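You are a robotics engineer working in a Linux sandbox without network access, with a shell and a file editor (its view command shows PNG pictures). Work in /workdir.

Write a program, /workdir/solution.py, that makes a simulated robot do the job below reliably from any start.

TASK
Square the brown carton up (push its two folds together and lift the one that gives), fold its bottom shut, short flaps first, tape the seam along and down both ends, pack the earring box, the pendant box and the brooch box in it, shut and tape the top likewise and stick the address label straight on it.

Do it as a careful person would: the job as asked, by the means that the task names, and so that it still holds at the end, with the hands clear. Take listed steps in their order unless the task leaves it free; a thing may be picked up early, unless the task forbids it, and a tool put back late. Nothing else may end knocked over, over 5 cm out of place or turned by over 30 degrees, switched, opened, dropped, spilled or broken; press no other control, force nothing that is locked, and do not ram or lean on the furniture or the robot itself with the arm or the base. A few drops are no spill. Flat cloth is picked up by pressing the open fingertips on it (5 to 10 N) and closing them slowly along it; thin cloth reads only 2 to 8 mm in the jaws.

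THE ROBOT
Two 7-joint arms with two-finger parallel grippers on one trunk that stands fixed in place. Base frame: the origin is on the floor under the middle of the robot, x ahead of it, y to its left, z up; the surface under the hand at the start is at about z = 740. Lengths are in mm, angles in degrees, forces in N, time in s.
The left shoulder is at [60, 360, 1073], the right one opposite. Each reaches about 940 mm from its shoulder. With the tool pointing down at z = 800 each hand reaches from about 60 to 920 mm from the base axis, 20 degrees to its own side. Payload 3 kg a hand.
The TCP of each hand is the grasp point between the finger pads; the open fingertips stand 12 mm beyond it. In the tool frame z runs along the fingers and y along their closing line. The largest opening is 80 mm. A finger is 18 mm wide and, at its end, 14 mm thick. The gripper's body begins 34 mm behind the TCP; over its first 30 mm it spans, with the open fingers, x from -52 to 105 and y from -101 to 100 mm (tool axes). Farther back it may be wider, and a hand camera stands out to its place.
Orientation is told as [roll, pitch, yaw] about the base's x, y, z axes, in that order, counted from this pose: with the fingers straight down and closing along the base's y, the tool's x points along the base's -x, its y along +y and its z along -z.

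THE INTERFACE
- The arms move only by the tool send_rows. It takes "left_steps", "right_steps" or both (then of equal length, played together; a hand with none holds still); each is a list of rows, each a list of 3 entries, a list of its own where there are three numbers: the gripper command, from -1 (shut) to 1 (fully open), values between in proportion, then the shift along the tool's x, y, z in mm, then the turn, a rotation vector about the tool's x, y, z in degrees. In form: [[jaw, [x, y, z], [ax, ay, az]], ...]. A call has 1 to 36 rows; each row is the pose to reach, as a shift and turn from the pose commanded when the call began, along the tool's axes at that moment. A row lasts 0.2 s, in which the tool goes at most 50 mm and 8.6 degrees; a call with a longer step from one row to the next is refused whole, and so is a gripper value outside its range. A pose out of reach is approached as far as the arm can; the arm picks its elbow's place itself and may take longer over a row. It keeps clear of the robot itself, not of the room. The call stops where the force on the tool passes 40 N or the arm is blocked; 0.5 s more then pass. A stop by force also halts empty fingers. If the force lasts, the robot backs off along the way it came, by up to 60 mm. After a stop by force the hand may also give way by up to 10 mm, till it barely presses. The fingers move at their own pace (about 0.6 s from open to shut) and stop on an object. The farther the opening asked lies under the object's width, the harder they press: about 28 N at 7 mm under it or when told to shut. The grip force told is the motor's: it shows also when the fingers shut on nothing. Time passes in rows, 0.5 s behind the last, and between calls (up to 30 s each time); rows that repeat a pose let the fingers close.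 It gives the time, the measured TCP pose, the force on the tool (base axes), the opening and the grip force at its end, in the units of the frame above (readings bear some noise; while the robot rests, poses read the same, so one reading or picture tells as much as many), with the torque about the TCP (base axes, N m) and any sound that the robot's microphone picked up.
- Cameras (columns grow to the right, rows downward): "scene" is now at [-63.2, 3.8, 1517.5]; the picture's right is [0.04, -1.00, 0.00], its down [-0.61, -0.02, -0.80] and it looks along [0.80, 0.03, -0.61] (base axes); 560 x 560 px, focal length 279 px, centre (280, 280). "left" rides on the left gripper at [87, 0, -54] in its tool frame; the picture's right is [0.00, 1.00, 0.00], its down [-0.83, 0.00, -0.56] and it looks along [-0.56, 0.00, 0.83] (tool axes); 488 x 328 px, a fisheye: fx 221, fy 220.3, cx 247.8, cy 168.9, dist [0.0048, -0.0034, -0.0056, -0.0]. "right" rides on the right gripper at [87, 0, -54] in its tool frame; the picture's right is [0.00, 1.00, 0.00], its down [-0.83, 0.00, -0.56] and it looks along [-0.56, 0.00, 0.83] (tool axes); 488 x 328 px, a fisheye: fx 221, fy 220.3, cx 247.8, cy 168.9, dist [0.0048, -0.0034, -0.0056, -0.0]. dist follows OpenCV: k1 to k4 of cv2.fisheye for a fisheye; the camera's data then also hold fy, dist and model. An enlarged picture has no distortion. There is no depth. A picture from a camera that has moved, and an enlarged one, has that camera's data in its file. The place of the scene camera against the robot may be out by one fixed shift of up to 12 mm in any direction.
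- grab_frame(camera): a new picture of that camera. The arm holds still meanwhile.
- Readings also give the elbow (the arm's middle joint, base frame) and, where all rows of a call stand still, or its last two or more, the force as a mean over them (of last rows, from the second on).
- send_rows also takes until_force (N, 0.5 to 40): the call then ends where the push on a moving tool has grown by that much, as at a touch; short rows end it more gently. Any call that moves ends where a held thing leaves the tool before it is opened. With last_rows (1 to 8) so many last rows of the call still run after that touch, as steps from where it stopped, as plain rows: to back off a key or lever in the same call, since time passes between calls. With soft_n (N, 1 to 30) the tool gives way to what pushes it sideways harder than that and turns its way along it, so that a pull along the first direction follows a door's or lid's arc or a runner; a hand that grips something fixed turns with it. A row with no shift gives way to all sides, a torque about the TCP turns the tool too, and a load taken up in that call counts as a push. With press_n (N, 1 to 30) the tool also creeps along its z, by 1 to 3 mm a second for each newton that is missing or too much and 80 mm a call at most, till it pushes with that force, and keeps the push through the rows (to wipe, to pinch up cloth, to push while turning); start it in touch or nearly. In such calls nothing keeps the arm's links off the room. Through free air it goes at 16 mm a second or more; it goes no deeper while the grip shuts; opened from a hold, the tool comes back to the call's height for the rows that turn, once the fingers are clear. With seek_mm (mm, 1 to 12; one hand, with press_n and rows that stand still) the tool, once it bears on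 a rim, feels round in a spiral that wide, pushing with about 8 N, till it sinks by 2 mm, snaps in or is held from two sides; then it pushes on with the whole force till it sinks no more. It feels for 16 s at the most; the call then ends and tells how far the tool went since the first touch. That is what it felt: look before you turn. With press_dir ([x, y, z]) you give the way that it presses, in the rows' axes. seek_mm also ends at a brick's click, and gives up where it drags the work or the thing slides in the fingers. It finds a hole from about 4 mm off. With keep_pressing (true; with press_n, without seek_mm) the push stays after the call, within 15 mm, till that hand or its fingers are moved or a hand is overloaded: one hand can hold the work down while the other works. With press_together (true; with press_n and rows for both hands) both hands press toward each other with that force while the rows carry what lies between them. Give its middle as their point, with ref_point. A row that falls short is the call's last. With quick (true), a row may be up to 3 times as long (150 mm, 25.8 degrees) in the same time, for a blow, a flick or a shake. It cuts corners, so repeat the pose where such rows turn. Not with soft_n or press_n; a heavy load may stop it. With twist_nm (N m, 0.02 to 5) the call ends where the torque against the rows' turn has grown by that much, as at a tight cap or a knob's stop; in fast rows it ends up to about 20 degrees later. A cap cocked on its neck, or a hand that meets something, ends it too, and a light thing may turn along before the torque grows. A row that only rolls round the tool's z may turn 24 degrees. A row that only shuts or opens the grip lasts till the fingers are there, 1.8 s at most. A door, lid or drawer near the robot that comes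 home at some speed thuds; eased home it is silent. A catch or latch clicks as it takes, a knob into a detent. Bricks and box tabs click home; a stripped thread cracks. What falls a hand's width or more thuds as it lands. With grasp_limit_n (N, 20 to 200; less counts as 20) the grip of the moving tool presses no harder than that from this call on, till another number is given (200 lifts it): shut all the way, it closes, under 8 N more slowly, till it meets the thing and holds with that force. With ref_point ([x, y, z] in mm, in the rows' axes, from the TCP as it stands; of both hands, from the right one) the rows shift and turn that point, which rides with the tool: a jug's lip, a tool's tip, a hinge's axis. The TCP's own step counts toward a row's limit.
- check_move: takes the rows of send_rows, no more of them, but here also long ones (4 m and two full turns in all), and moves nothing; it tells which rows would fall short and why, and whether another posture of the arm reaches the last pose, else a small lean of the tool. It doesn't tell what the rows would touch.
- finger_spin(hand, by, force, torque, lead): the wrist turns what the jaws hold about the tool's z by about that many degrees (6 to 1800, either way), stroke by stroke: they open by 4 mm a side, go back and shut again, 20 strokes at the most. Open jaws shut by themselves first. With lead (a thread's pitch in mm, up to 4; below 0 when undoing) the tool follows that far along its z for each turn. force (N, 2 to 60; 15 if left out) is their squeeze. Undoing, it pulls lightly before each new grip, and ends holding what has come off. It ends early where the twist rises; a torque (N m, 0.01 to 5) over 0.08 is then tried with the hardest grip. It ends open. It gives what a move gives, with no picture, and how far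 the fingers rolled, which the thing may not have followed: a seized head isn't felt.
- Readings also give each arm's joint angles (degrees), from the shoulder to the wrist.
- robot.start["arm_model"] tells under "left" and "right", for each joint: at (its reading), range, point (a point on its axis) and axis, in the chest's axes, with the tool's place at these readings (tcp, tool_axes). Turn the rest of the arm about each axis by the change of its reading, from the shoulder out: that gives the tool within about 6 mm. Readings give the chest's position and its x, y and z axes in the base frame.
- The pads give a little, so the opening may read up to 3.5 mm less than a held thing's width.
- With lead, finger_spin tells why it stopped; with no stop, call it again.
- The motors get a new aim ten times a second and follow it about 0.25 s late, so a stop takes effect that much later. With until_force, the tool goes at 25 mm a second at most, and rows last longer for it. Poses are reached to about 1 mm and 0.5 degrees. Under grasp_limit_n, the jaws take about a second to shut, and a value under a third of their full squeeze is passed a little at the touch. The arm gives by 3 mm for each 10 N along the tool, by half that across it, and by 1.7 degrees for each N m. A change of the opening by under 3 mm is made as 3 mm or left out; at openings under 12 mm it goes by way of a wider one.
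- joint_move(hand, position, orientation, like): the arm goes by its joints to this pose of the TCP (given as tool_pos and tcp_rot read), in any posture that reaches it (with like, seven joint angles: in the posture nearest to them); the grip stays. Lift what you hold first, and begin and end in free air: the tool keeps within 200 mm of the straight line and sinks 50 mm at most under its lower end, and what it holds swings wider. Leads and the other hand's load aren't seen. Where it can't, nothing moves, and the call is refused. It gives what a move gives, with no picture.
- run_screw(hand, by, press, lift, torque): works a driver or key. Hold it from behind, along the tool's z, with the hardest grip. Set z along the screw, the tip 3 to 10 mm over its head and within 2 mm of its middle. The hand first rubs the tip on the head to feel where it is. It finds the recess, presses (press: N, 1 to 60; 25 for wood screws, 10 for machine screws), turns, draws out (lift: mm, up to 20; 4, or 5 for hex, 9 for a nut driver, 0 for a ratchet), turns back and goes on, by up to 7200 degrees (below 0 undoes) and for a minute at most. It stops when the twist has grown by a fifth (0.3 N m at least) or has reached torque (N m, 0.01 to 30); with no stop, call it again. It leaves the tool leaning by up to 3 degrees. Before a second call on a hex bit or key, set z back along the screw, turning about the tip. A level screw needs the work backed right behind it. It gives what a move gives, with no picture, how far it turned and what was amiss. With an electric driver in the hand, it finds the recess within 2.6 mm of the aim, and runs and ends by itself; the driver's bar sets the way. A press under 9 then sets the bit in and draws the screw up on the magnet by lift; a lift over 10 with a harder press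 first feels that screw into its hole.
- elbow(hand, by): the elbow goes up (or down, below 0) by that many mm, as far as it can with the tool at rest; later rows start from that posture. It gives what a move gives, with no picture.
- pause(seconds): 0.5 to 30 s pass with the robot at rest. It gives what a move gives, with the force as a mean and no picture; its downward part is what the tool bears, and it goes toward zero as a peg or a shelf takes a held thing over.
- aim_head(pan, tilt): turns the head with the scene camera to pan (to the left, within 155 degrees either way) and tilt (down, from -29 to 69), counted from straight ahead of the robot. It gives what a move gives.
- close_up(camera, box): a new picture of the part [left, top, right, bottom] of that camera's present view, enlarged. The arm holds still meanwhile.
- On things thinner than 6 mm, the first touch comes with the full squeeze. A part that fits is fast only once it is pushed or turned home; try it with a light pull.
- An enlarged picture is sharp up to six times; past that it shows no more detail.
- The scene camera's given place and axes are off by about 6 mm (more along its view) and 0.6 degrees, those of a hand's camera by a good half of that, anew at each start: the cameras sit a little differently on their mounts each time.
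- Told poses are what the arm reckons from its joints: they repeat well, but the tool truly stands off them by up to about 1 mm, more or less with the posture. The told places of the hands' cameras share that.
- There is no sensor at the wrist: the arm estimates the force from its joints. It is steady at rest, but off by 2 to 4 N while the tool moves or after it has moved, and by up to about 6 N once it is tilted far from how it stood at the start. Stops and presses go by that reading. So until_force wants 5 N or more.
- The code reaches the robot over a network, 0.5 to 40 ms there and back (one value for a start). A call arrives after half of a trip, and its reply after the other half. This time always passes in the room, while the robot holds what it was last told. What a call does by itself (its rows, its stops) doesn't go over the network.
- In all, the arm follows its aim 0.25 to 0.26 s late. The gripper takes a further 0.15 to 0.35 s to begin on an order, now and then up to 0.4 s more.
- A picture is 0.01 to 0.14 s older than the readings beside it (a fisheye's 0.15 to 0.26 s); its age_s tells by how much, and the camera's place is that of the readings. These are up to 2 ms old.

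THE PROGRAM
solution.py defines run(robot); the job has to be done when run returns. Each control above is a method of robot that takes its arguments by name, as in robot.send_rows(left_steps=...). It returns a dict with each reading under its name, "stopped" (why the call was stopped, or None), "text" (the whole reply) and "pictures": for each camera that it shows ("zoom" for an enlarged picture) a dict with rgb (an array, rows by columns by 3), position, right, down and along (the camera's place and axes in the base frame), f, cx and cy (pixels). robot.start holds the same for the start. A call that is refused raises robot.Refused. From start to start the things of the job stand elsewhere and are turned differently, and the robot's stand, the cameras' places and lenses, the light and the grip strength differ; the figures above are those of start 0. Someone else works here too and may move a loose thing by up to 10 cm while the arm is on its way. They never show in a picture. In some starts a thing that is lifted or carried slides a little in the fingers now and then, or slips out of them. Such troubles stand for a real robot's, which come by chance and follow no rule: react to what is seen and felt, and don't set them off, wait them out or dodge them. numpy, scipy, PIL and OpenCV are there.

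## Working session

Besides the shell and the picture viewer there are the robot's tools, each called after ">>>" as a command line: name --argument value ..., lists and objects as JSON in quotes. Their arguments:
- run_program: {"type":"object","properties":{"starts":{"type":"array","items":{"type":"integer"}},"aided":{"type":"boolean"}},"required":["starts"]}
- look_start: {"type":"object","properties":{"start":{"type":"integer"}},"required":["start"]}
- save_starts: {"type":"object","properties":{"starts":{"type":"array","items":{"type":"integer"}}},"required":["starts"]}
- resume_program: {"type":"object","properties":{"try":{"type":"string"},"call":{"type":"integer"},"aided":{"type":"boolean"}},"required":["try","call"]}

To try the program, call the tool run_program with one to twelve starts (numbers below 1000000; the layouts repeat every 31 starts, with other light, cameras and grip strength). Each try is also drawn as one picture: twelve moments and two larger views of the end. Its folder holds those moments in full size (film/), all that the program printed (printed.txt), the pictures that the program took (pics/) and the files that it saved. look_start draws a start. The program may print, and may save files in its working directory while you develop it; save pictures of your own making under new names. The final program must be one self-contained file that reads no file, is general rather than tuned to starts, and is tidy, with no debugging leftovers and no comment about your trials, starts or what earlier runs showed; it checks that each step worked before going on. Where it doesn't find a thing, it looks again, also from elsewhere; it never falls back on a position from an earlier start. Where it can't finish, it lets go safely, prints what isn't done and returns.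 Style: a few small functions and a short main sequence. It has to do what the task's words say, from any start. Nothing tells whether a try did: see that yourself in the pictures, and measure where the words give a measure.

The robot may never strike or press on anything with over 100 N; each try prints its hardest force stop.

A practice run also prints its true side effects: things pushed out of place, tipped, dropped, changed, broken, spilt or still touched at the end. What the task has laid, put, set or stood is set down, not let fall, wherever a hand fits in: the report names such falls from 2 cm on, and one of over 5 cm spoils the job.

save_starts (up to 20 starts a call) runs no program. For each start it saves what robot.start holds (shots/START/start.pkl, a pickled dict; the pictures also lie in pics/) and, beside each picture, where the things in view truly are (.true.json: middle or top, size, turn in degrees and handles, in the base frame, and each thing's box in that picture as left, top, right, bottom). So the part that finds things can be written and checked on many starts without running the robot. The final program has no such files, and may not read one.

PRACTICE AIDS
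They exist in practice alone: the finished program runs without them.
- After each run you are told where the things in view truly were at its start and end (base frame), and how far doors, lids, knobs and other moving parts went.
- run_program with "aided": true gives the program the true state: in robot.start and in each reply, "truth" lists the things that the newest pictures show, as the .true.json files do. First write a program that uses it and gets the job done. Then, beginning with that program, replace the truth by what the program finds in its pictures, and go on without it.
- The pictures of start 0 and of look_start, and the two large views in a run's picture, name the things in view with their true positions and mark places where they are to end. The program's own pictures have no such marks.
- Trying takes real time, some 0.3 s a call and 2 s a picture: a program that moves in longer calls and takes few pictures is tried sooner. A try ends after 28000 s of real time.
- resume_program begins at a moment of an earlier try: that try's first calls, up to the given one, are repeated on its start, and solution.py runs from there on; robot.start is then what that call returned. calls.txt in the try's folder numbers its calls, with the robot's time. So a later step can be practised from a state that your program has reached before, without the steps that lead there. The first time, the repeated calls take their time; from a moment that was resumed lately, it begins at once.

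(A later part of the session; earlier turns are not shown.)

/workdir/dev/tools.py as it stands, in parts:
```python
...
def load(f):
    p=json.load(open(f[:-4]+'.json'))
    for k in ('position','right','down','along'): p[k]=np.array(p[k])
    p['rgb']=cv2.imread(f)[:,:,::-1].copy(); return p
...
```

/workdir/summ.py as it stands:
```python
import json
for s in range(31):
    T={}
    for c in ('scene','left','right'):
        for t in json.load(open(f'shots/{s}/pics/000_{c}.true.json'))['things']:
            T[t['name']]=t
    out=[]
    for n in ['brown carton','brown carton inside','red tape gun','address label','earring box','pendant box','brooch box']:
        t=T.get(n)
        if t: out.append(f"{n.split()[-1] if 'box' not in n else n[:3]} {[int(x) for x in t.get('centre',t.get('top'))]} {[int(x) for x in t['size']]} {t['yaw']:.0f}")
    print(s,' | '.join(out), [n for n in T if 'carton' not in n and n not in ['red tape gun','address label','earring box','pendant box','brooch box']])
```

View /workdir/m.png

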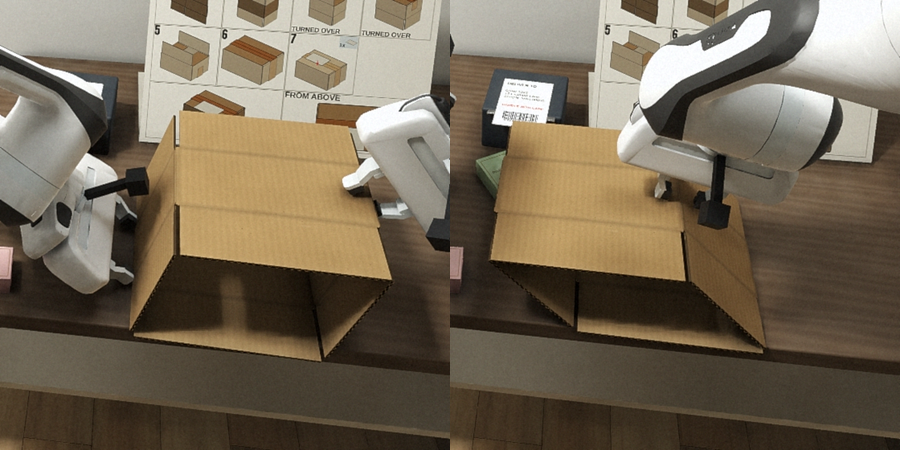

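```bash
cd /workdir; ls; cat dev/base.py; cat mk.sh last.sh
```

```text
all.png
dev
last.sh
m.png
mk.sh
mont.py
pics
runs
shots
solution.py
start0
summ.py
import numpy as np, cv2
from scipy.spatial.transform import Rotation as Rot
R0 = np.diag([-1., 1., -1.])
A = lambda *v: np.array(v, float)
def unit(v): v = np.asarray(v, float); return v / np.linalg.norm(v)
def rot(axis, deg): return Rot.from_rotvec(unit(axis) * np.radians(deg)).as_matrix()
def rpy2R(r): return Rot.from_euler('xyz', r, degrees=True).as_matrix() @ R0
def R2rpy(R): return Rot.from_matrix(R @ R0).as_euler('xyz', degrees=True)
def frame(z, x=None, y=None):
    z = unit(z)
    if x is not None:
        x = unit(np.asarray(x, float) - np.dot(x, z) * z); y = np.cross(z, x)
    else:
        y = unit(np.asarray(y, float) - np.dot(y, z) * z); x = np.cross(y, z)
    return np.column_stack([x, y, z])
class Bot:
    def __init__(s, robot):
        s.robot = robot; s.r = dict(robot.start); s.jaw = {}; s.cmd = {}
        if 'left_tool_pos' not in s.r: s.take(robot.pause(seconds=0.5))
        for h in ('left', 'right'):
            s.jaw[h] = -1 if s.r[h + '_gripper_force'] > 5 else min(1, s.r[h + '_grip_width'] / 40 - 1)
            s.cmd[h] = s.pose(h)
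    def take(s, r): s.r.update(r); return r
    def pose(s, h): return A(*s.r[h + '_tool_pos']), rpy2R(s.r[h + '_tcp_rot'])
    def force(s, h): return A(*s.r[h + '_contact_force'])
    def rows(s, paths, **kw):
        """paths: hand -> list of (p, R, jaw)"""
        n = max(len(v) for v in paths.values())
        for h in paths: paths[h] = list(paths[h]) + [paths[h][-1]] * (n - len(paths[h]))
        for i in range(0, n, 36):
            a = {}
            for h, path in paths.items():
                p0, Q0 = s.cmd[h]
                a[h + '_steps'] = [[float(j), (Q0.T @ (p - p0)).tolist(), Rot.from_matrix(Q0.T @ Q).as_rotvec(degrees=True).tolist()] for p, Q, j in path[i:i + 36]]
            r = s.take(s.robot.send_rows(**a, **kw))
            if 'out of reach' in r['text'] and not r['stopped']: r['stopped'] = [l for l in r['text'].split('\n') if 'out of reach' in l][0][-90:]
            for h, path in paths.items():
                p, Q, j = path[i:i + 36][-1]; s.jaw[h] = j
                far = np.linalg.norm(s.pose(h)[0] - p) > 6 + np.linalg.norm(s.force(h)) * 0.7
                if far and not r['stopped']: print('FAR', h, s.pose(h)[0] - p, [l for l in r['text'].split('\n') if ': [' not in l][1:])
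                s.cmd[h] = s.pose(h) if (r['stopped'] or 'press_n' in kw) else (p, Q)
            if r['stopped']: print('STOP', r['stopped'][:90]); break
        return r
    def line(s, h, p=None, R=None, jaw=None, v=40, w=8, n=1, start=None):
        p0, Q0 = start[:2] if start else s.cmd[h]
        p = p0 if p is None else np.asarray(p, float); R = Q0 if R is None else R
        jaw = s.jaw[h] if jaw is None else jaw
        rv = Rot.from_matrix(Q0.T @ R).as_rotvec()
        n = max(n, int(np.ceil(max(np.linalg.norm(p - p0) / v, np.degrees(np.linalg.norm(rv)) / w))))
        return [(p0 + (p - p0) * k / n, Q0 @ Rot.from_rotvec(rv * k / n).as_matrix(), jaw) for k in range(1, n + 1)]
    def go(s, h, p=None, R=None, jaw=None, v=40, w=8, n=1, **kw):
        return s.rows({h: s.line(h, p, R, jaw, v, w, n)}, **kw)
    def go2(s, l, r, v=40, w=8, n=1, **kw):
        n = max(n, len(s.line('left', *l, v=v, w=w)), len(s.line('right', *r, v=v, w=w)))
        return s.rows({'left': s.line('left', *l, v=v, w=w, n=n), 'right': s.line('right', *r, v=v, w=w, n=n)}, **kw)
    def jm(s, h, p, R, like=None):
        a = dict(hand=h, position=[float(x) for x in p], orientation=[float(x) for x in R2rpy(R)])
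        if like is not None: a['like'] = [float(x) for x in like]
        r = s.take(s.robot.joint_move(**a)); s.cmd[h] = (np.asarray(p, float), R) if not r['stopped'] else s.pose(h); return r
    def show(s, tag=''):
        for h in ('left', 'right'):
            print(tag, h[0], s.r[h + '_tool_pos'], s.r[h + '_tcp_rot'], 'F', s.r[h + '_contact_force'], 'T', s.r[h + '_ft_torque'], 'w', s.r[h + '_grip_width'], s.r[h + '_gripper_force'], 'q', [int(x) for x in s.r[h + '_joint angles']])
    def truth(s, cam='scene'):
        r = s.robot.grab_frame(camera=cam); T = r['truth']
        T = T['things'] if isinstance(T, dict) else T
        return {t['name']: t for t in T}
    def zoom(s, cam, P, half, pic=None):
        pic = pic or s.robot.grab_frame(camera=cam)['pictures'][cam]
        u, v = project(pic, np.asarray(P, float)); H, W = pic['rgb'].shape[:2]
        hx, hy = half, half * H / W
        u = min(max(u, hx), W - hx); v = min(max(v, hy), H - hy)
        return s.robot.close_up(camera=cam, box=[int(u - hx), int(v - hy), int(u + hx), int(v + hy)])['pictures']['zoom']
def project(pic, P):
    d = np.asarray(P, float) - pic['position']
    x, y, z = d @ np.asarray(pic['right']), d @ np.asarray(pic['down']), d @ np.asarray(pic['along'])
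    if pic.get('model') == 'fisheye':
        r = np.hypot(x, y) + 1e-9; t = np.arctan2(r, z); k = pic['dist']
        td = t * (1 + k[0] * t**2 + k[1] * t**4 + k[2] * t**6 + k[3] * t**8)
        return np.stack([pic['cx'] + pic['f'] * td * x / r, pic['cy'] + pic['fy'] * td * y / r], -1)
    return np.stack([pic['cx'] + pic['f'] * x / z, pic['cy'] + pic.get('fy', pic['f']) * y / z], -1)
CAM = A(87, 0, -54)
def look_pose(target, dirn, dist, xhint):
    """tool pose with camera looking along dirn at target"""
    C = frame(dirn, x=xhint); R = C @ rot([0, 1, 0], 34.3)
    return np.asarray(target, float) - unit(dirn) * dist - R @ CAM, R
_LOG = open('log.txt', 'a')
def print(*a, **k):
    _LOG.write(' '.join(str(x) for x in a) + '\n'); _LOG.flush()
np.set_printoptions(precision=1, suppress=True)
SH = {'bottom': 'b', 'top': 't', 'left': 'L', 'right': 'R', 'front': 'F', 'back': 'B', 'flap': '', 'wall': 'w', 'brown': '', 'carton': ''}
def ang(b, tag='', cam='scene'):
    T = b.truth(cam)
    print(tag, 't', round(b.r['t']), ' '.join(sorted(''.join(SH.get(w, w) for w in n.split()) + '=%d' % t['now'] for n, t in T.items() if 'now' in t)), [([int(x) for x in T[n].get('centre', T[n].get('top'))], T[n]['yaw'], T[n].get('tilt')) for n in ('brown carton', 'brown carton inside') if n in T])
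    return T
def sf(b, tag=''):
    print(tag, *[f"{h[0]} {A(*b.r[h + '_tool_pos'])} F {b.force(h)}" for h in ('left', 'right')], angs(b) if 'truth' in b.r else '')
sin = lambda d: np.sin(np.radians(d)); cos = lambda d: np.cos(np.radians(d))
Z = A(0, 0, 1)
def tr(b):
    T = b.r['truth']; T = T['things'] if isinstance(T, dict) else T
    return {t['name']: t for t in T}
def angs(b):
    T = tr(b)
    return ' '.join(sorted(''.join(SH.get(w, w) for w in n.split()) + '=%d' % t['now'] for n, t in T.items() if 'now' in t and (abs(t['now']) > 1.5) and 'back wall' not in n)) + ' ' + str([([int(x) for x in T[n].get('centre', T[n].get('top'))], T[n]['yaw'], T[n].get('tilt')) for n in ('brown carton',) if n in T])
#!/bin/bash
cat /workdir/dev/base.py "$@" > /workdir/solution.py
#!/bin/bash
d=$(ls -d /workdir/runs/*/ | tail -1); echo $d; cat $d/log.txt | tail -${1:-60}; cat $d/printed.txt | tail -15
```

```bash
cd /workdir; cat dev/e3.py; echo ------; cat dev/e4.py; echo -----; cat dev/tools.py; echo ----; cat dev/kin.py; ls runs
```

```text
def run(robot):
    b=Bot(robot)
    C=A(643,-160,740); X=A(cos(-92),sin(-92),0); Y=np.cross(Z,X)
    RL=frame(-Z,x=X)
    RR=frame(-Z,x=X)
    pl=C-X*(110+9+3)+Z*13.5
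    pr=C+X*(260+9+6)+Z*14
    b.go2((pl+Z*150,RL),(pr+Z*150,RR))
    b.go2((pl+A(0,0,30),RL),(pr+Z*30,RR)); b.go2((pl,RL),(pr,RR),v=10); b.show()
    pl=C-X*(110+9); pl[2]=753.5;pr=C+X*(260+9); pr[2]=754
    b.truth()
    b.go2((pl+X*13,),(pr-X*13,),v=4); sf(b,'sq')
    for th in [4,8,12,16,22,28,34,40,46,52,58,64,70,76]:
        s=np.interp(th,[0,8,20,40,80],[13,13,7,3,2])
        t=np.clip(th-20,0,42)
        Q=rot(Y,-t)@RL
        c=pl+RL@A(9,0,12)+Z*t/45*7
        b.go2((c-Q@A(9,0,12)+X*s,Q),(pr-X*(s+150*(1-cos(th))-3.5*sin(th))+Z*150*(sin(th)-.035),),v=8); sf(b,th)
    b.zoom('scene',C+X*75,70)
    p=b.cmd['right'][0]
    for k in range(6):
        b.go('right',b.cmd['right'][0]+X*8-Z*2,n=2);sf(b,'rel')
    b.take(robot.pause(seconds=10));sf(b,'wait')
------
def run(robot):
    b=Bot(robot)
    b.truth()
    C=A(643,-162,740); X=A(cos(-92),sin(-92),0); Y=np.cross(Z,X)
    def left(th,s):
        t=np.clip(th-22,20,52); Q=frame(X*sin(t)-Z*cos(t),x=X)
        h=18*sin(t)+2+np.clip(th-70,0,20)*.3
        return C+X*(-110-3.5/sin(th)+max(h-3.5,0)*cos(th)/sin(th)*0+s)+Z*h-Q@A(9,0,12),Q
    w=36
    def right(th,press,shift=0):
        c=C+X*(110+150*cos(th)+shift)+Z*(3.5+150*sin(th))
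        t=min(50,(180-th)/2); z=-X*sin(t)-Z*cos(t); Q=frame(z,x=-Y)
        depth=(w/2)/np.tan(np.radians(max(th,80)/2))-3.5/sin(max(th,80)/2)
        return c+z*(depth-12)-press*(X*cos(th)+Z*sin(th)),Q,w/40-1
    p,Q,j=right(25,0)
    b.go('right',b.cmd['right'][0]+Z*80); b.go('right',p+A(0,-25,60),Q,j); b.go('right',p+X*15,Q,v=15)
    b.go('left',*left(25,0),v=10); b.show()
    for th in (30,40,50,60,70,80):
        b.go2(left(th,2),right(th,np.interp(th,[60,80],[0,3])),v=8,w=4); sf(b,th)
    b.zoom('scene',C+Z*60,70)
    b.go('right',*right(82,6),v=3); sf(b,'press')
    b.go('left',b.cmd['left'][0]-X*30+Z*30,v=10); b.go('left',b.cmd['left'][0]-X*150+Z*150); sf(b,'left off')
    for th in (90,100,110,120,135,150,160,170,175):
        b.go('right',*right(th,np.interp(th,[90,130,170],[6,2,0])),v=8,w=4); sf(b,th)
    b.zoom('scene',C+Z*60,70)
    for th in (150,130,110,100,90,80,70,60):
        b.go('right',*right(th,-1),v=12,w=4); sf(b,th)
    b.go('right',b.cmd['right'][0]+X*50+Z*50,v=10); sf(b)
    b.take(robot.pause(seconds=10));sf(b,'wait')
-----
import json, sys, glob, numpy as np, cv2
sys.path.insert(0,'/workdir/dev')
import builtins
from base import *
print=builtins.print
def load(f):
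    p=json.load(open(f[:-4]+'.json'))
    for k in ('position','right','down','along'): p[k]=np.array(p[k])
    p['rgb']=cv2.imread(f)[:,:,::-1].copy(); return p
def rect(pic,o,ex,ey,W,H,s):
    u,v=np.meshgrid(np.arange(int(W*s))/s,np.arange(int(H*s))/s)
    P=np.asarray(o,float)+u[...,None]*np.asarray(ex,float)+v[...,None]*np.asarray(ey,float)
    m=project(pic,P).astype(np.float32)-0.5
    return cv2.remap(pic['rgb'],m[...,0],m[...,1],cv2.INTER_LINEAR)
def ray(pic,u,v):
    d=pic['along']+pic['right']*(u-pic['cx'])/pic['f']+pic['down']*(v-pic['cy'])/pic['f']; return d/np.linalg.norm(d)
def onz(pic,u,v,z):
    d=ray(pic,u,v); return pic['position']+d*(z-pic['position'][2])/d[2]
def tri(obs):
    M=np.zeros((3,3));b=np.zeros(3)
    for pic,u,v in obs:
        d=ray(pic,u,v);Q=np.eye(3)-np.outer(d,d);M+=Q;b+=Q@pic['position']
    P=np.linalg.solve(M,b); return P,[np.round(project(pic,P)-[u,v],1).tolist() for pic,u,v in obs]
def save(f,im): cv2.imwrite(f,np.ascontiguousarray(im[:,:,::-1]))
----
import pickle, numpy as np
import builtins
from base import *
print=builtins.print
M=pickle.load(open('/workdir/shots/0/start.pkl','rb'))['arm_model']
CH=A(0,0,1073)
def _r(a,t):
    K=np.array([[0,-a[2],a[1]],[a[2],0,-a[0]],[-a[1],a[0],0]]); return np.eye(3)+np.sin(t)*K+(1-np.cos(t))*K@K
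def fk(h,q,full=False):
    m=M[h]; R=np.eye(3); t=CH.copy(); P=[];Ax=[]
    for i in range(7):
        a=unit(m['axis'][i]); c=np.array(m['point'][i]); Q=_r(a,np.radians(q[i]-m['at'][i]))
        P.append(R@c+t); Ax.append(R@a); t=R@(c-Q@c)+t; R=R@Q
    p=R@np.array(m['tcp'])+t; T=R@np.array(m['tool_axes']).T
    return (p,T,np.array(P),np.array(Ax)) if full else (p,T)
def ik(h,p,R,q0,it=80,center=0.3):
    q=np.array(q0,float); rg=np.array(M[h]['range']); mid=rg.mean(1); half=(rg[:,1]-rg[:,0])/2
    for k in range(it):
        pp,T,P,Ax=fk(h,q,True)
        e=np.r_[(p-pp)/300,Rot.from_matrix(R@T.T).as_rotvec()]
        J=np.vstack([np.cross(Ax,pp-P).T/300,Ax.T])
        Ji=J.T@np.linalg.inv(J@J.T+1e-3*np.eye(6))
        g=-center*((q-mid)/half)**7*(k<it-10)
        dq=Ji@e+(np.eye(7)-np.linalg.pinv(J)@J)@g
        dq*=min(1,0.3/ (np.abs(dq).max()+1e-9))
        q=np.clip(q+np.degrees(dq),rg[:,0],rg[:,1])
    pp,T=fk(h,q)
    return q,np.linalg.norm(pp-p)+300*np.linalg.norm(Rot.from_matrix(R@T.T).as_rotvec()),np.minimum(q-rg[:,0],rg[:,1]-q).min()
def sols(h,p,R,n=24,seed=0):
    rs=np.random.RandomState(seed); rg=np.array(M[h]['range']); out=[]
    for k in range(n):
        q0=rs.uniform(rg[:,0],rg[:,1])*A(.3,.5,.3,1,1,1,1)
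        q,e,m=ik(h,p,R,q0)
        if e<2 and abs(q[0])<110 and abs(q[2])<110 and not any(np.abs(q-o[0]).max()<40 for o in out): out.append((q,m))
    return sorted(out,key=lambda o:-o[1])
def track(h,path,q0):
    q=q0;worst=999;err=0;Q=[]
    for i,(p,R) in enumerate(path):
        q,e,m=ik(h,p,R,q,it=80 if i==0 else 30); worst=min(worst,m);err=max(err,e);Q.append(q)
    return np.array(Q),err,worst
if __name__=='__main__':
    print(fk('right',[-9, 11, 12, 135, 94, 76, 71]),rpy2R([-79.4, 51.7, 179.9]))
003_start0
004_start0
005_start7
006_start7
007_start21
008_start21
009_start21
010_start21
011_start21
012_start21
013_start21
014_start21
015_start21
```

View /workdir/start0/pics/000_scene.png

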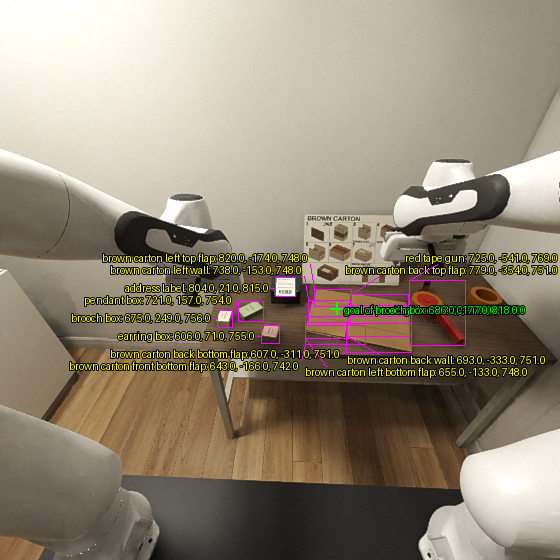

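```bash
cd /workdir; python summ.py; cat runs/015_start21/log.txt | tail -40; ls runs/015_start21 runs/015_start21/film runs/015_start21/pics; nproc; free -g
```

```text
0 carton [729, -187, 742] [220, 101, 4] -104 | inside [686, -177, 818] [208, 138] -104 | gun [725, -541, 769] [307, 125, 58] 8 | label [804, 21, 815] [76, 114, 0] -90 | ear [606, 71, 755] [52, 52, 30] -10 | pen [721, 157, 754] [52, 85, 28] -142 | bro [675, 249, 756] [56, 45, 32] 178 []
1 carton [710, -149, 742] [220, 101, 4] -64 | inside [670, -168, 818] [208, 138] -64 | gun [766, -484, 769] [307, 125, 58] 10 | label [908, 179, 815] [76, 114, 0] -92 | ear [796, 85, 755] [52, 52, 30] 18 | pen [756, 248, 754] [52, 85, 28] 52 | bro [674, 118, 756] [56, 45, 32] 171 []
2 carton [668, -182, 742] [220, 101, 4] -97 | inside [624, -177, 818] [208, 138] -97 | label [852, 97, 815] [76, 114, 0] -94 | ear [690, -5, 755] [52, 52, 30] 87 | pen [674, 206, 754] [52, 85, 28] 101 | bro [812, -20, 756] [56, 45, 32] -153 ['label feeder']
3 carton [680, -186, 742] [220, 101, 4] -74 | inside [637, -198, 818] [208, 138] -74 | label [879, 11, 815] [76, 114, 0] -98 | ear [620, 41, 755] [52, 52, 30] 161 | pen [681, 157, 754] [52, 85, 28] 137 | bro [705, -12, 756] [56, 45, 32] 13 []
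4 carton [715, -120, 742] [220, 101, 4] -90 | inside [670, -120, 818] [208, 138] -90 | label [840, 135, 815] [76, 114, 0] -90 | ear [723, 204, 755] [52, 52, 30] 68 | pen [587, 212, 754] [52, 85, 28] 167 | bro [691, 111, 756] [56, 45, 32] 172 ['label feeder']
5 carton [715, -270, 742] [220, 101, 4] -90 | inside [670, -270, 818] [208, 138] -90 | label [840, -15, 815] [76, 114, 0] -90 | ear [597, -24, 755] [52, 52, 30] 143 | pen [698, 119, 754] [52, 85, 28] -50 | bro [749, -40, 756] [56, 45, 32] 151 ['label feeder']
6 carton [730, -254, 742] [220, 101, 4] -99 | inside [686, -247, 818] [208, 138] -99 | gun [749, -621, 769] [307, 125, 58] 10 | label [840, 35, 815] [76, 114, 0] -90 | ear [653, 165, 755] [52, 52, 30] -102 | pen [860, -89, 754] [52, 85, 28] -171 | bro [732, 80, 756] [56, 45, 32] -1 ['label feeder']
7 carton [715, -220, 742] [220, 101, 4] -90 | inside [670, -220, 818] [208, 138] -90 | label [840, 35, 815] [76, 114, 0] -90 | ear [597, 0, 755] [52, 52, 30] -44 | pen [584, 166, 754] [52, 85, 28] -99 | bro [735, 62, 756] [56, 45, 32] -167 ['label feeder']
8 carton [743, -186, 742] [220, 101, 4] -96 | inside [699, -181, 818] [208, 138] -96 | label [869, 86, 815] [76, 114, 0] -76 | ear [611, 24, 755] [52, 52, 30] 179 | pen [630, 181, 754] [52, 85, 28] 76 | bro [747, 81, 756] [56, 45, 32] 140 ['label feeder']
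9 inside [699, -141, 818] [208, 138] -114 | label [747, 199, 815] [76, 114, 0] -79 | ear [632, 47, 755] [52, 52, 30] -144 | pen [631, 229, 754] [52, 85, 28] -140 | bro [729, 51, 756] [56, 45, 32] -166 ['label feeder']
10 carton [685, -142, 742] [220, 101, 4] -77 | inside [642, -152, 818] [208, 138] -77 | label [894, 125, 815] [76, 114, 0] -110 | ear [770, 171, 755] [52, 52, 30] -7 | pen [646, 234, 754] [52, 85, 28] -28 | bro [732, 32, 756] [56, 45, 32] -172 []
11 carton [668, -186, 742] [220, 101, 4] -97 | inside [624, -181, 818] [208, 138] -97 | gun [755, -617, 769] [307, 125, 58] -1 | label [772, 64, 815] [76, 114, 0] -87 | ear [620, 12, 755] [52, 52, 30] -56 | pen [629, 164, 754] [52, 85, 28] -16 | bro [713, 211, 756] [56, 45, 32] -84 ['label feeder']
12 carton [714, -146, 742] [220, 101, 4] -79 | inside [670, -155, 818] [208, 138] -79 | label [882, 154, 815] [76, 114, 0] -108 | ear [784, 292, 755] [52, 52, 30] -101 | pen [772, 144, 754] [52, 85, 28] 150 | bro [685, 35, 756] [56, 45, 32] -64 ['label feeder']
13 carton [715, -120, 742] [220, 101, 4] -90 | inside [670, -120, 818] [208, 138] -90 | gun [749, -521, 769] [307, 125, 58] 10 | label [840, 135, 815] [76, 114, 0] -90 | ear [730, 163, 755] [52, 52, 30] 152 | pen [567, 192, 754] [52, 85, 28] 3 | bro [584, 65, 756] [56, 45, 32] -54 ['label feeder']
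14 carton [683, -167, 742] [220, 101, 4] -65 | inside [642, -186, 818] [208, 138] -65 | label [827, 145, 815] [76, 114, 0] -107 | ear [678, 63, 755] [52, 52, 30] 5 | pen [831, 13, 754] [52, 85, 28] -101 | bro [623, 157, 756] [56, 45, 32] -129 ['label feeder']
15 carton [673, -141, 742] [220, 101, 4] -82 | inside [629, -148, 818] [208, 138] -82 | label [895, 163, 815] [76, 114, 0] -112 | ear [674, 140, 755] [52, 52, 30] -143 | pen [776, 242, 754] [52, 85, 28] 165 | bro [786, 50, 756] [56, 45, 32] -171 ['label feeder']
16 carton [672, -306, 742] [220, 101, 4] -87 | inside [628, -308, 818] [208, 138] -87 | label [858, -4, 815] [76, 114, 0] -89 | ear [702, 27, 755] [52, 52, 30] -179 | pen [624, -46, 754] [52, 85, 28] 7 | bro [757, -133, 756] [56, 45, 32] -164 ['label feeder']
17 carton [691, -157, 742] [220, 101, 4] -94 | inside [646, -154, 818] [208, 138] -94 | gun [777, -512, 769] [307, 125, 58] 8 | label [812, 129, 815] [76, 114, 0] -77 | ear [645, 122, 755] [52, 52, 30] 70 | pen [607, 253, 754] [52, 85, 28] -72 | bro [717, 11, 756] [56, 45, 32] -74 ['label feeder']
18 carton [730, -295, 742] [220, 101, 4] -95 | inside [686, -292, 818] [208, 138] -95 | label [856, 11, 815] [76, 114, 0] -83 | ear [663, -113, 755] [52, 52, 30] -16 | pen [736, 106, 754] [52, 85, 28] 92 | bro [608, 17, 756] [56, 45, 32] 22 []
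19 carton [667, -108, 742] [220, 101, 4] -96 | inside [623, -103, 818] [208, 138] -96 | gun [760, -494, 769] [307, 125, 58] 13 | label [801, 240, 815] [76, 114, 0] -79 | ear [712, 117, 755] [52, 52, 30] -134 | pen [626, 237, 754] [52, 85, 28] -95 | bro [585, 345, 756] [56, 45, 32] -108 []
20 carton [650, -164, 742] [220, 101, 4] -91 | inside [605, -164, 818] [208, 138] -91 | label [841, 148, 815] [76, 114, 0] -83 | ear [621, 175, 755] [52, 52, 30] 40 | pen [736, 119, 754] [52, 85, 28] -112 | bro [718, 1, 756] [56, 45, 32] -144 ['label feeder']
21 carton [643, -160, 742] [220, 101, 4] -92 | inside [598, -158, 818] [208, 138] -92 | label [873, 54, 815] [76, 114, 0] -94 | ear [590, 136, 755] [52, 52, 30] 4 | pen [768, 72, 754] [52, 85, 28] -57 | bro [768, 191, 756] [56, 45, 32] -169 ['label feeder']
22 inside [670, -270, 818] [208, 138] -90 | label [840, -15, 815] [76, 114, 0] -90 | ear [738, 62, 755] [52, 52, 30] -22 | pen [629, -19, 754] [52, 85, 28] -85 | bro [609, -111, 756] [56, 45, 32] -82 []
23 carton [705, -203, 742] [220, 101, 4] -77 | inside [661, -213, 818] [208, 138] -77 | label [838, 142, 815] [76, 114, 0] -83 | ear [758, -5, 755] [52, 52, 30] 154 | pen [696, 188, 754] [52, 85, 28] -93 | bro [877, -12, 756] [56, 45, 32] 0 ['label feeder']
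24 carton [705, -98, 742] [220, 101, 4] -88 | inside [661, -99, 818] [208, 138] -88 | label [840, 135, 815] [76, 114, 0] -90 | ear [574, 87, 755] [52, 52, 30] -161 | pen [704, 83, 754] [52, 85, 28] 175 | bro [719, 265, 756] [56, 45, 32] 83 ['label feeder']
25 carton [698, -102, 742] [220, 101, 4] -77 | inside [654, -111, 818] [208, 138] -77 | gun [767, -522, 769] [307, 125, 58] 7 | label [828, 275, 815] [76, 114, 0] -69 | ear [682, 225, 755] [52, 52, 30] -7 | pen [688, 338, 754] [52, 85, 28] -88 | bro [841, 82, 756] [56, 45, 32] 75 ['label feeder']
26 carton [715, -172, 742] [220, 101, 4] -94 | inside [670, -169, 818] [208, 138] -94 | label [828, 80, 815] [76, 114, 0] -65 | ear [612, 18, 755] [52, 52, 30] 151 | pen [660, 134, 754] [52, 85, 28] -44 | bro [713, 36, 756] [56, 45, 32] -88 ['label feeder']
27 carton [690, -201, 742] [220, 101, 4] -103 | inside [646, -191, 818] [208, 138] -103 | label [852, 137, 815] [76, 114, 0] -72 | ear [601, 147, 755] [52, 52, 30] -131 | pen [709, 145, 754] [52, 85, 28] 38 | bro [700, 30, 756] [56, 45, 32] -31 ['label feeder']
28 carton [679, -154, 742] [220, 101, 4] -84 | inside [635, -159, 818] [208, 138] -84 | label [828, 102, 815] [76, 114, 0] -75 | ear [618, 64, 755] [52, 52, 30] -135 | pen [713, 58, 754] [52, 85, 28] -2 | bro [658, 216, 756] [56, 45, 32] -20 ['label feeder']
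29 carton [650, -111, 742] [220, 101, 4] -82 | inside [606, -117, 818] [208, 138] -82 | label [857, 222, 815] [76, 114, 0] -80 | ear [672, 292, 755] [52, 52, 30] -49 | pen [829, 68, 754] [52, 85, 28] 56 | bro [632, 69, 756] [56, 45, 32] 122 []
30 carton [715, -170, 742] [220, 101, 4] -90 | inside [670, -170, 818] [208, 138] -90 | label [840, 85, 815] [76, 114, 0] -90 | ear [615, 4, 755] [52, 52, 30] -58 | pen [643, 169, 754] [52, 85, 28] 24 | bro [782, 193, 756] [56, 45, 32] -168 ['label feeder']
 l [647.7, -30.6, 756.6] [0.2, 20.2, 88.3] F [0.9, 0.5, -0.4] T [-0.24, 0.07, -0.05] w 80.0 0.1 q [30, 50, 1, 92, 33, 30, 91]
 r [634.1, -419.2, 804.0] [50.1, -0.1, -2.0] F [-0.8, -1.4, 1.1] T [-0.11, -0.24, -0.02] w 36.0 0.1 q [-15, 39, -3, 106, 56, 66, -55]
30 l [647.7 -33.7 756.1] F [0.9 0.8 0.2] r [ 634.4 -398.2  815.6] F [-0.2 -1.4  0.2] Lw=24 Rw=24 []
40 l [647.9 -35.5 756.3] F [0.5 1.1 0.2] r [ 635.  -383.6  837.1] F [ 1.3 -0.7 -0.1] Lw=33 Rw=33 []
50 l [647.5 -35.6 757.5] F [0.  1.3 0.8] r [ 635.4 -365.2  855.6] F [ 0.5 -1.   1. ] Lw=41 Rw=41 []
60 l [647.9 -35.4 757.1] F [1.1 2.5 0.6] r [ 636.4 -343.7  870.4] F [-1.3 -1.4  0.6] Lw=48 Rw=48 []
70 l [647.9 -32.7 756.5] F [0.1 5.8 1.1] r [ 637.8 -323.4  881.9] F [-0.6 -6.9  3.5] Lw=57 Rw=57 []
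STOP stopped in row 4 (right hand): the held thing left the tool; the commanded pose is now the
80 l [648.5 -31.6 760.7] F [-0.4  1.9  0.6] r [ 639.9 -298.5  889.9] F [-0.2 -2.4  1.4] Lw=76 Rw=76 []
press l [648.8 -30.6 760.5] F [-0.2  4.  -0.4] r [ 639.8 -290.3  888.6] F [ 0.7 -5.8 16.1] Lw=79 Rw=79 [([644, -156, 742], -92.0, 0)]
left off l [655.3 146.4 940.4] F [-0.7  1.  -0.5] r [ 639.6 -289.8  888.4] F [ 0.3 -5.  15.8] Lw=79 Rw=79 [([644, -156, 742], -92.0, 0)]
90 l [655.3 146.6 940.4] F [-0.8  1.1 -0.6] r [ 640.3 -272.3  892. ] F [ 1.2 -4.9 17.3] Lw=86 Rw=86 [([644, -156, 742], -92.0, 0)]
100 l [655.2 146.7 940.4] F [-0.8  1.3 -0.6] r [ 641.2 -246.6  893.5] F [ 1.4 -0.9 19.1] Lw=96 Rw=96 [([644, -156, 742], -92.0, 0)]
110 l [655.4 146.7 940.3] F [-0.5  0.9 -0.5] r [ 642.1 -220.6  889.5] F [ 2.7  3.3 18.2] Lw=107 Rw=107 [([644, -156, 742], -92.0, 0)]
STOP stopped in row 4 (right hand): the held thing left the tool; the commanded pose is now the
120 l [655.3 147.  940.2] F [-0.2  0.7 -0.1] r [ 642.6 -199.4  882.9] F [-0.1 -0.2  4.1] Lw=116 Rw=116 [([644, -155, 742], -92.0, 0)]
135 l [655.2 146.8 940.4] F [-0.1  0.3  0. ] r [ 643.3 -171.8  858.1] F [-0.9 -3.5  6.4] Lw=135 Rw=135 [([644, -164, 742], -92.0, 0)]
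STOP stopped in row 4 (right hand): the force on the tool passed its limit at 46 N (the reading
150 l [655.6 147.6 940.2] F [-0.4 -0.1 -0.7] r [ 648.8 -162.3  859.4] F [0.9 0.9 5.2] Lw=135 Rw=135 [([649, -155, 742], -92.0, 0)]
STOP stopped in row 4 (right hand): the force on the tool passed its limit at 47 N (the reading
160 l [655.6 147.5 940.2] F [-0.3  0.9 -1.5] r [ 651.3 -157.8  860.2] F [0.4 0.3 5. ] Lw=135 Rw=135 [([651, -151, 742], -92.0, 0)]
STOP stopped in row 4 (right hand): the force on the tool passed its limit at 52 N (the reading
170 l [655.7 148.  940.3] F [ 0.2  2.  -0.9] r [ 653.8 -155.   860.8] F [-0.6 -1.   7.2] Lw=135 Rw=135 [([652, -148, 742], -91.0, 0)]
STOP stopped in row 4 (right hand): the force on the tool passed its limit at 53 N (the reading
175 l [655.6 147.7 940.3] F [ 0.3  0.7 -1. ] r [ 655.3 -153.5  861.3] F [-1.5 -1.6  7.7] Lw=135 Rw=135 [([652, -146, 742], -91.0, 0)]
STOP stopped in row 3 (right hand): the force on the tool passed its limit at 53 N (the reading
150 l [655.7 147.6 940.2] F [ 1.   1.4 -1.1] r [ 656.  -153.1  860.6] F [1.5 1.1 6.6] Lw=135 Rw=135 [([652, -146, 742], -91.0, 0)]
130 l [655.5 147.1 940. ] F [ 0.4  1.5 -1. ] r [ 642.  -178.4  865.4] F [-0.9  1.1  2.6] Lw=130 Rw=130 [([641, -160, 742], -92.0, 0)]
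110 l [655.5 147.3 940. ] F [ 0.2  0.4 -0.6] r [ 640.7 -222.6  888.1] F [-0.2  0.7  2.3] Lw=111 Rw=111 [([641, -164, 742], -92.0, 0)]
100 l [655.4 147.  940.1] F [-0.1  0.5 -0.9] r [ 639.5 -246.3  893.5] F [-0.2 -0.6  1.1] Lw=100 Rw=100 [([641, -163, 742], -92.0, 0)]
90 l [655.4 147.2 940.1] F [-0.2  0.6 -0.8] r [ 638.8 -271.2  894.2] F [-0.1  0.   0.9] Lw=91 Rw=91 [([642, -163, 742], -92.0, 0)]
80 l [655.4 147.3 940.1] F [ 0.1  0.5 -0.9] r [ 637.7 -295.5  890.7] F [-0.6  0.6  3.4] Lw=81 Rw=81 [([642, -163, 742], -92.0, 0)]
70 l [655.3 147.3 940.1] F [ 0.1  0.5 -0.8] r [ 637.  -320.7  884.5] F [ 0.  -0.6  6. ] Lw=71 Rw=71 [([642, -163, 742], -92.0, 0)]
60 l [655.3 147.2 940.2] F [ 0.1  0.5 -0.7] r [ 636.2 -346.   873.5] F [ 0.7 -1.6  6. ] Lw=61 Rw=61 [([642, -163, 742], -92.0, 0)]
 l [655.4 147.3 940.1] F [ 0.2  0.4 -0.7] r [ 634.2 -394.2  922.4] F [-0.3  0.1  1.7] Lw=60 Rw=60 [([642, -163, 742], -92.0, 0)]
wait l [655.4 147.2 940.1] F [ 0.2  0.  -0.7] r [ 634.2 -394.   922. ] F [-0.4  0.1  1.7] Lw=60 Rw=60 [([642, -163, 742], -92.0, 0)]
runs/015_start21:
calls.txt
film
film.png
log.txt
pics
printed.txt
solution.py

runs/015_start21/film:
00_44s.png
01_64s.png
02_64s.png
03_75s.png
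04_80s.png
05_80s.png
06_86s.png
07_92s.png
08_97s.png
09_105s.png
10_121s.png
11_121s.png

runs/015_start21/pics:
049_scene.json
049_scene.png
063_scene.json
063_scene.png
064_zoom.json
064_zoom.png
080_scene.json
080_scene.png
081_zoom.json
081_zoom.png
2
               total        used        free      shared  buff/cache   available
Mem:               3           0           3           0           0           3
Swap:              0           0           0
```

```bash
cd /workdir; ls pics runs/003_start0/pics runs/004_start0/pics runs/005_start7/pics runs/006_start7/pics; python -c "
import json
d=json.load(open('shots/0/pics/000_scene.true.json')) if False else None
"; ls shots/0 shots/0/pics; cat shots/0/pics/*scene.true.json | head -c 6000
```

```text
pics:

runs/003_start0/pics:
000_left.json
000_left.png
000_right.json
000_right.png
000_scene.json
000_scene.png
002_zoom.json
002_zoom.png
003_zoom.json
003_zoom.png
004_zoom.json
004_zoom.png
005_zoom.json
005_zoom.png
006_zoom.json
006_zoom.png
007_zoom.json
007_zoom.png
008_zoom.json
008_zoom.png
009_zoom.json
009_zoom.png

runs/004_start0/pics:
000_left.json
000_left.png
000_right.json
000_right.png
000_scene.json
000_scene.png
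002_right.json
002_right.png
003_zoom.json
003_zoom.png
004_zoom.json
004_zoom.png
005_zoom.json
005_zoom.png
009_right.json
009_right.png
010_zoom.json
010_zoom.png
011_zoom.json
011_zoom.png
017_right.json
017_right.png
018_zoom.json
018_zoom.png
019_zoom.json
019_zoom.png
023_left.json
023_left.png
024_zoom.json
024_zoom.png

runs/005_start7/pics:
000_left.json
000_left.png
000_right.json
000_right.png
000_scene.json
000_scene.png
003_scene.json
003_scene.png
004_zoom.json
004_zoom.png
006_scene.json
006_scene.png
007_zoom.json
007_zoom.png
010_scene.json
010_scene.png
011_zoom.json
011_zoom.png
013_scene.json
013_scene.png
014_zoom.json
014_zoom.png
018_scene.json
018_scene.png
019_zoom.json
019_zoom.png
021_scene.json
021_scene.png
022_zoom.json
022_zoom.png

runs/006_start7/pics:
000_left.json
000_left.png
000_right.json
000_right.png
000_scene.json
000_scene.png
007_scene.json
007_scene.png
008_zoom.json
008_zoom.png
016_scene.json
016_scene.png
018_scene.json
018_scene.png
020_scene.json
020_scene.png
022_scene.json
022_scene.png
024_scene.json
024_scene.png
026_scene.json
026_scene.png
028_scene.json
028_scene.png
029_scene.json
029_scene.png
030_zoom.json
030_zoom.png
shots/0:
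pics
start.pkl

shots/0/pics:
000_left.json
000_left.png
000_left.true.json
000_right.json
000_right.png
000_right.true.json
000_scene.json
000_scene.png
000_scene.true.json
{"time_s": 0.0, "things": [{"name": "brown carton", "centre": [729.0, -187.0, 742.0], "size": [220.0, 101.0, 4.0], "yaw": -104.0, "tilt": 0, "foot_top_z": [740.0, 743.0]}, {"name": "earring box", "centre": [606.0, 71.0, 755.0], "size": [52.0, 52.0, 30.0], "yaw": -10.0, "tilt": 0, "foot_top_z": [740.0, 770.0], "box": [261, 325, 279, 343]}, {"name": "brown carton inside", "top": [686.0, -177.0, 818.0], "size": [208.0, 138.0], "yaw": -104.0}, {"name": "pendant box", "centre": [721.0, 157.0, 754.0], "size": [52.0, 85.0, 28.0], "yaw": -142.0, "tilt": 0, "foot_top_z": [740.0, 768.0], "box": [238, 301, 263, 321]}, {"name": "brooch box", "centre": [675.0, 249.0, 756.0], "size": [56.0, 45.0, 32.0], "yaw": 178.0, "tilt": 0, "foot_top_z": [740.0, 772.0], "box": [217, 310, 232, 327]}, {"name": "address label", "centre": [804.0, 21.0, 815.0], "size": [76.0, 114.0, 0.0], "yaw": -90.0, "tilt": 0, "foot_top_z": [814.0, 816.0], "box": [275, 277, 295, 296]}, {"name": "brown carton back bottom flap", "centre": [607.0, -311.0, 751.0], "handles": [[569.0, -339.0, 751.0]], "moves": "turns", "axis": [-0.24, -0.97, 0.0], "pivot": [644.0, -321.0, 751.0], "now": 0.0, "shut_open": [90.0, 0.0], "box": [346, 323, 411, 352]}, {"name": "brown carton right bottom flap", "centre": [602.0, -346.0, 744.0], "handles": [[579.0, -316.0, 744.0]], "moves": "turns", "axis": [0.24, 0.97, -0.03], "pivot": [639.0, -356.0, 744.0], "now": -0.0, "shut_open": [90.0, 0.0]}, {"name": "brown carton back wall", "centre": [693.0, -333.0, 751.0], "moves": "turns", "axis": [-0.97, 0.24, 0.0], "pivot": [666.0, -440.0, 749.0], "now": 178.0, "shut_open": [90.0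, 0.0], "box": [347, 305, 411, 336]}, {"name": "brown carton front bottom flap", "centre": [643.0, -166.0, 742.0], "handles": [[623.0, -124.0, 742.0]], "moves": "turns", "axis": [0.24, 0.97, 0.0], "pivot": [680.0, -175.0, 742.0], "now": 0.0, "shut_open": [90.0, 0.0], "box": [305, 325, 365, 344]}, {"name": "brown carton back top flap", "centre": [779.0, -354.0, 751.0], "handles": [[808.0, -361.0, 751.0]], "moves": "turns", "axis": [0.24, 0.97, 0.0], "pivot": [742.0, -345.0, 751.0], "now": 0.0, "shut_open": [90.0, 0.0], "box": [351, 294, 408, 316]}, {"name": "brown carton left bottom flap", "centre": [655.0, -133.0, 748.0], "handles": [[620.0, -149.0, 749.0]], "moves": "turns", "axis": [-0.24, -0.97, 0.03], "pivot": [692.0, -142.0, 748.0], "now": 0.0, "shut_open": [90.0, 0.0], "box": [305, 316, 347, 338]}, {"name": "red tape gun", "centre": [725.0, -541.0, 769.0], "size": [307.0, 125.0, 58.0], "yaw": 8.0, "tilt": 0, "foot_top_z": [740.0, 798.0], "handles": [[635.0, -571.0, 769.0]], "box": [409, 280, 465, 345]}, {"name": "brown carton left wall", "centre": [738.0, -153.0, 748.0], "moves": "turns", "axis": [-0.97, 0.24, 0.0], "pivot": [719.0, -226.0, 749.0], "now": 2.0, "shut_open": [90.0, 0.0], "box": [308, 300, 350, 322]}, {"name": "brown carton left top flap", "centre": [820.0, -174.0, 748.0], "handles": [[849.0, -181.0, 748.0]], "moves": "turns", "axis": [0.24, 0.97, -0.03], "pivot": [783.0, -165.0, 748.0], "now": 0.0, "shut_open": [90.0, 0.0], "box": [314, 289, 351, 306]}]}
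```

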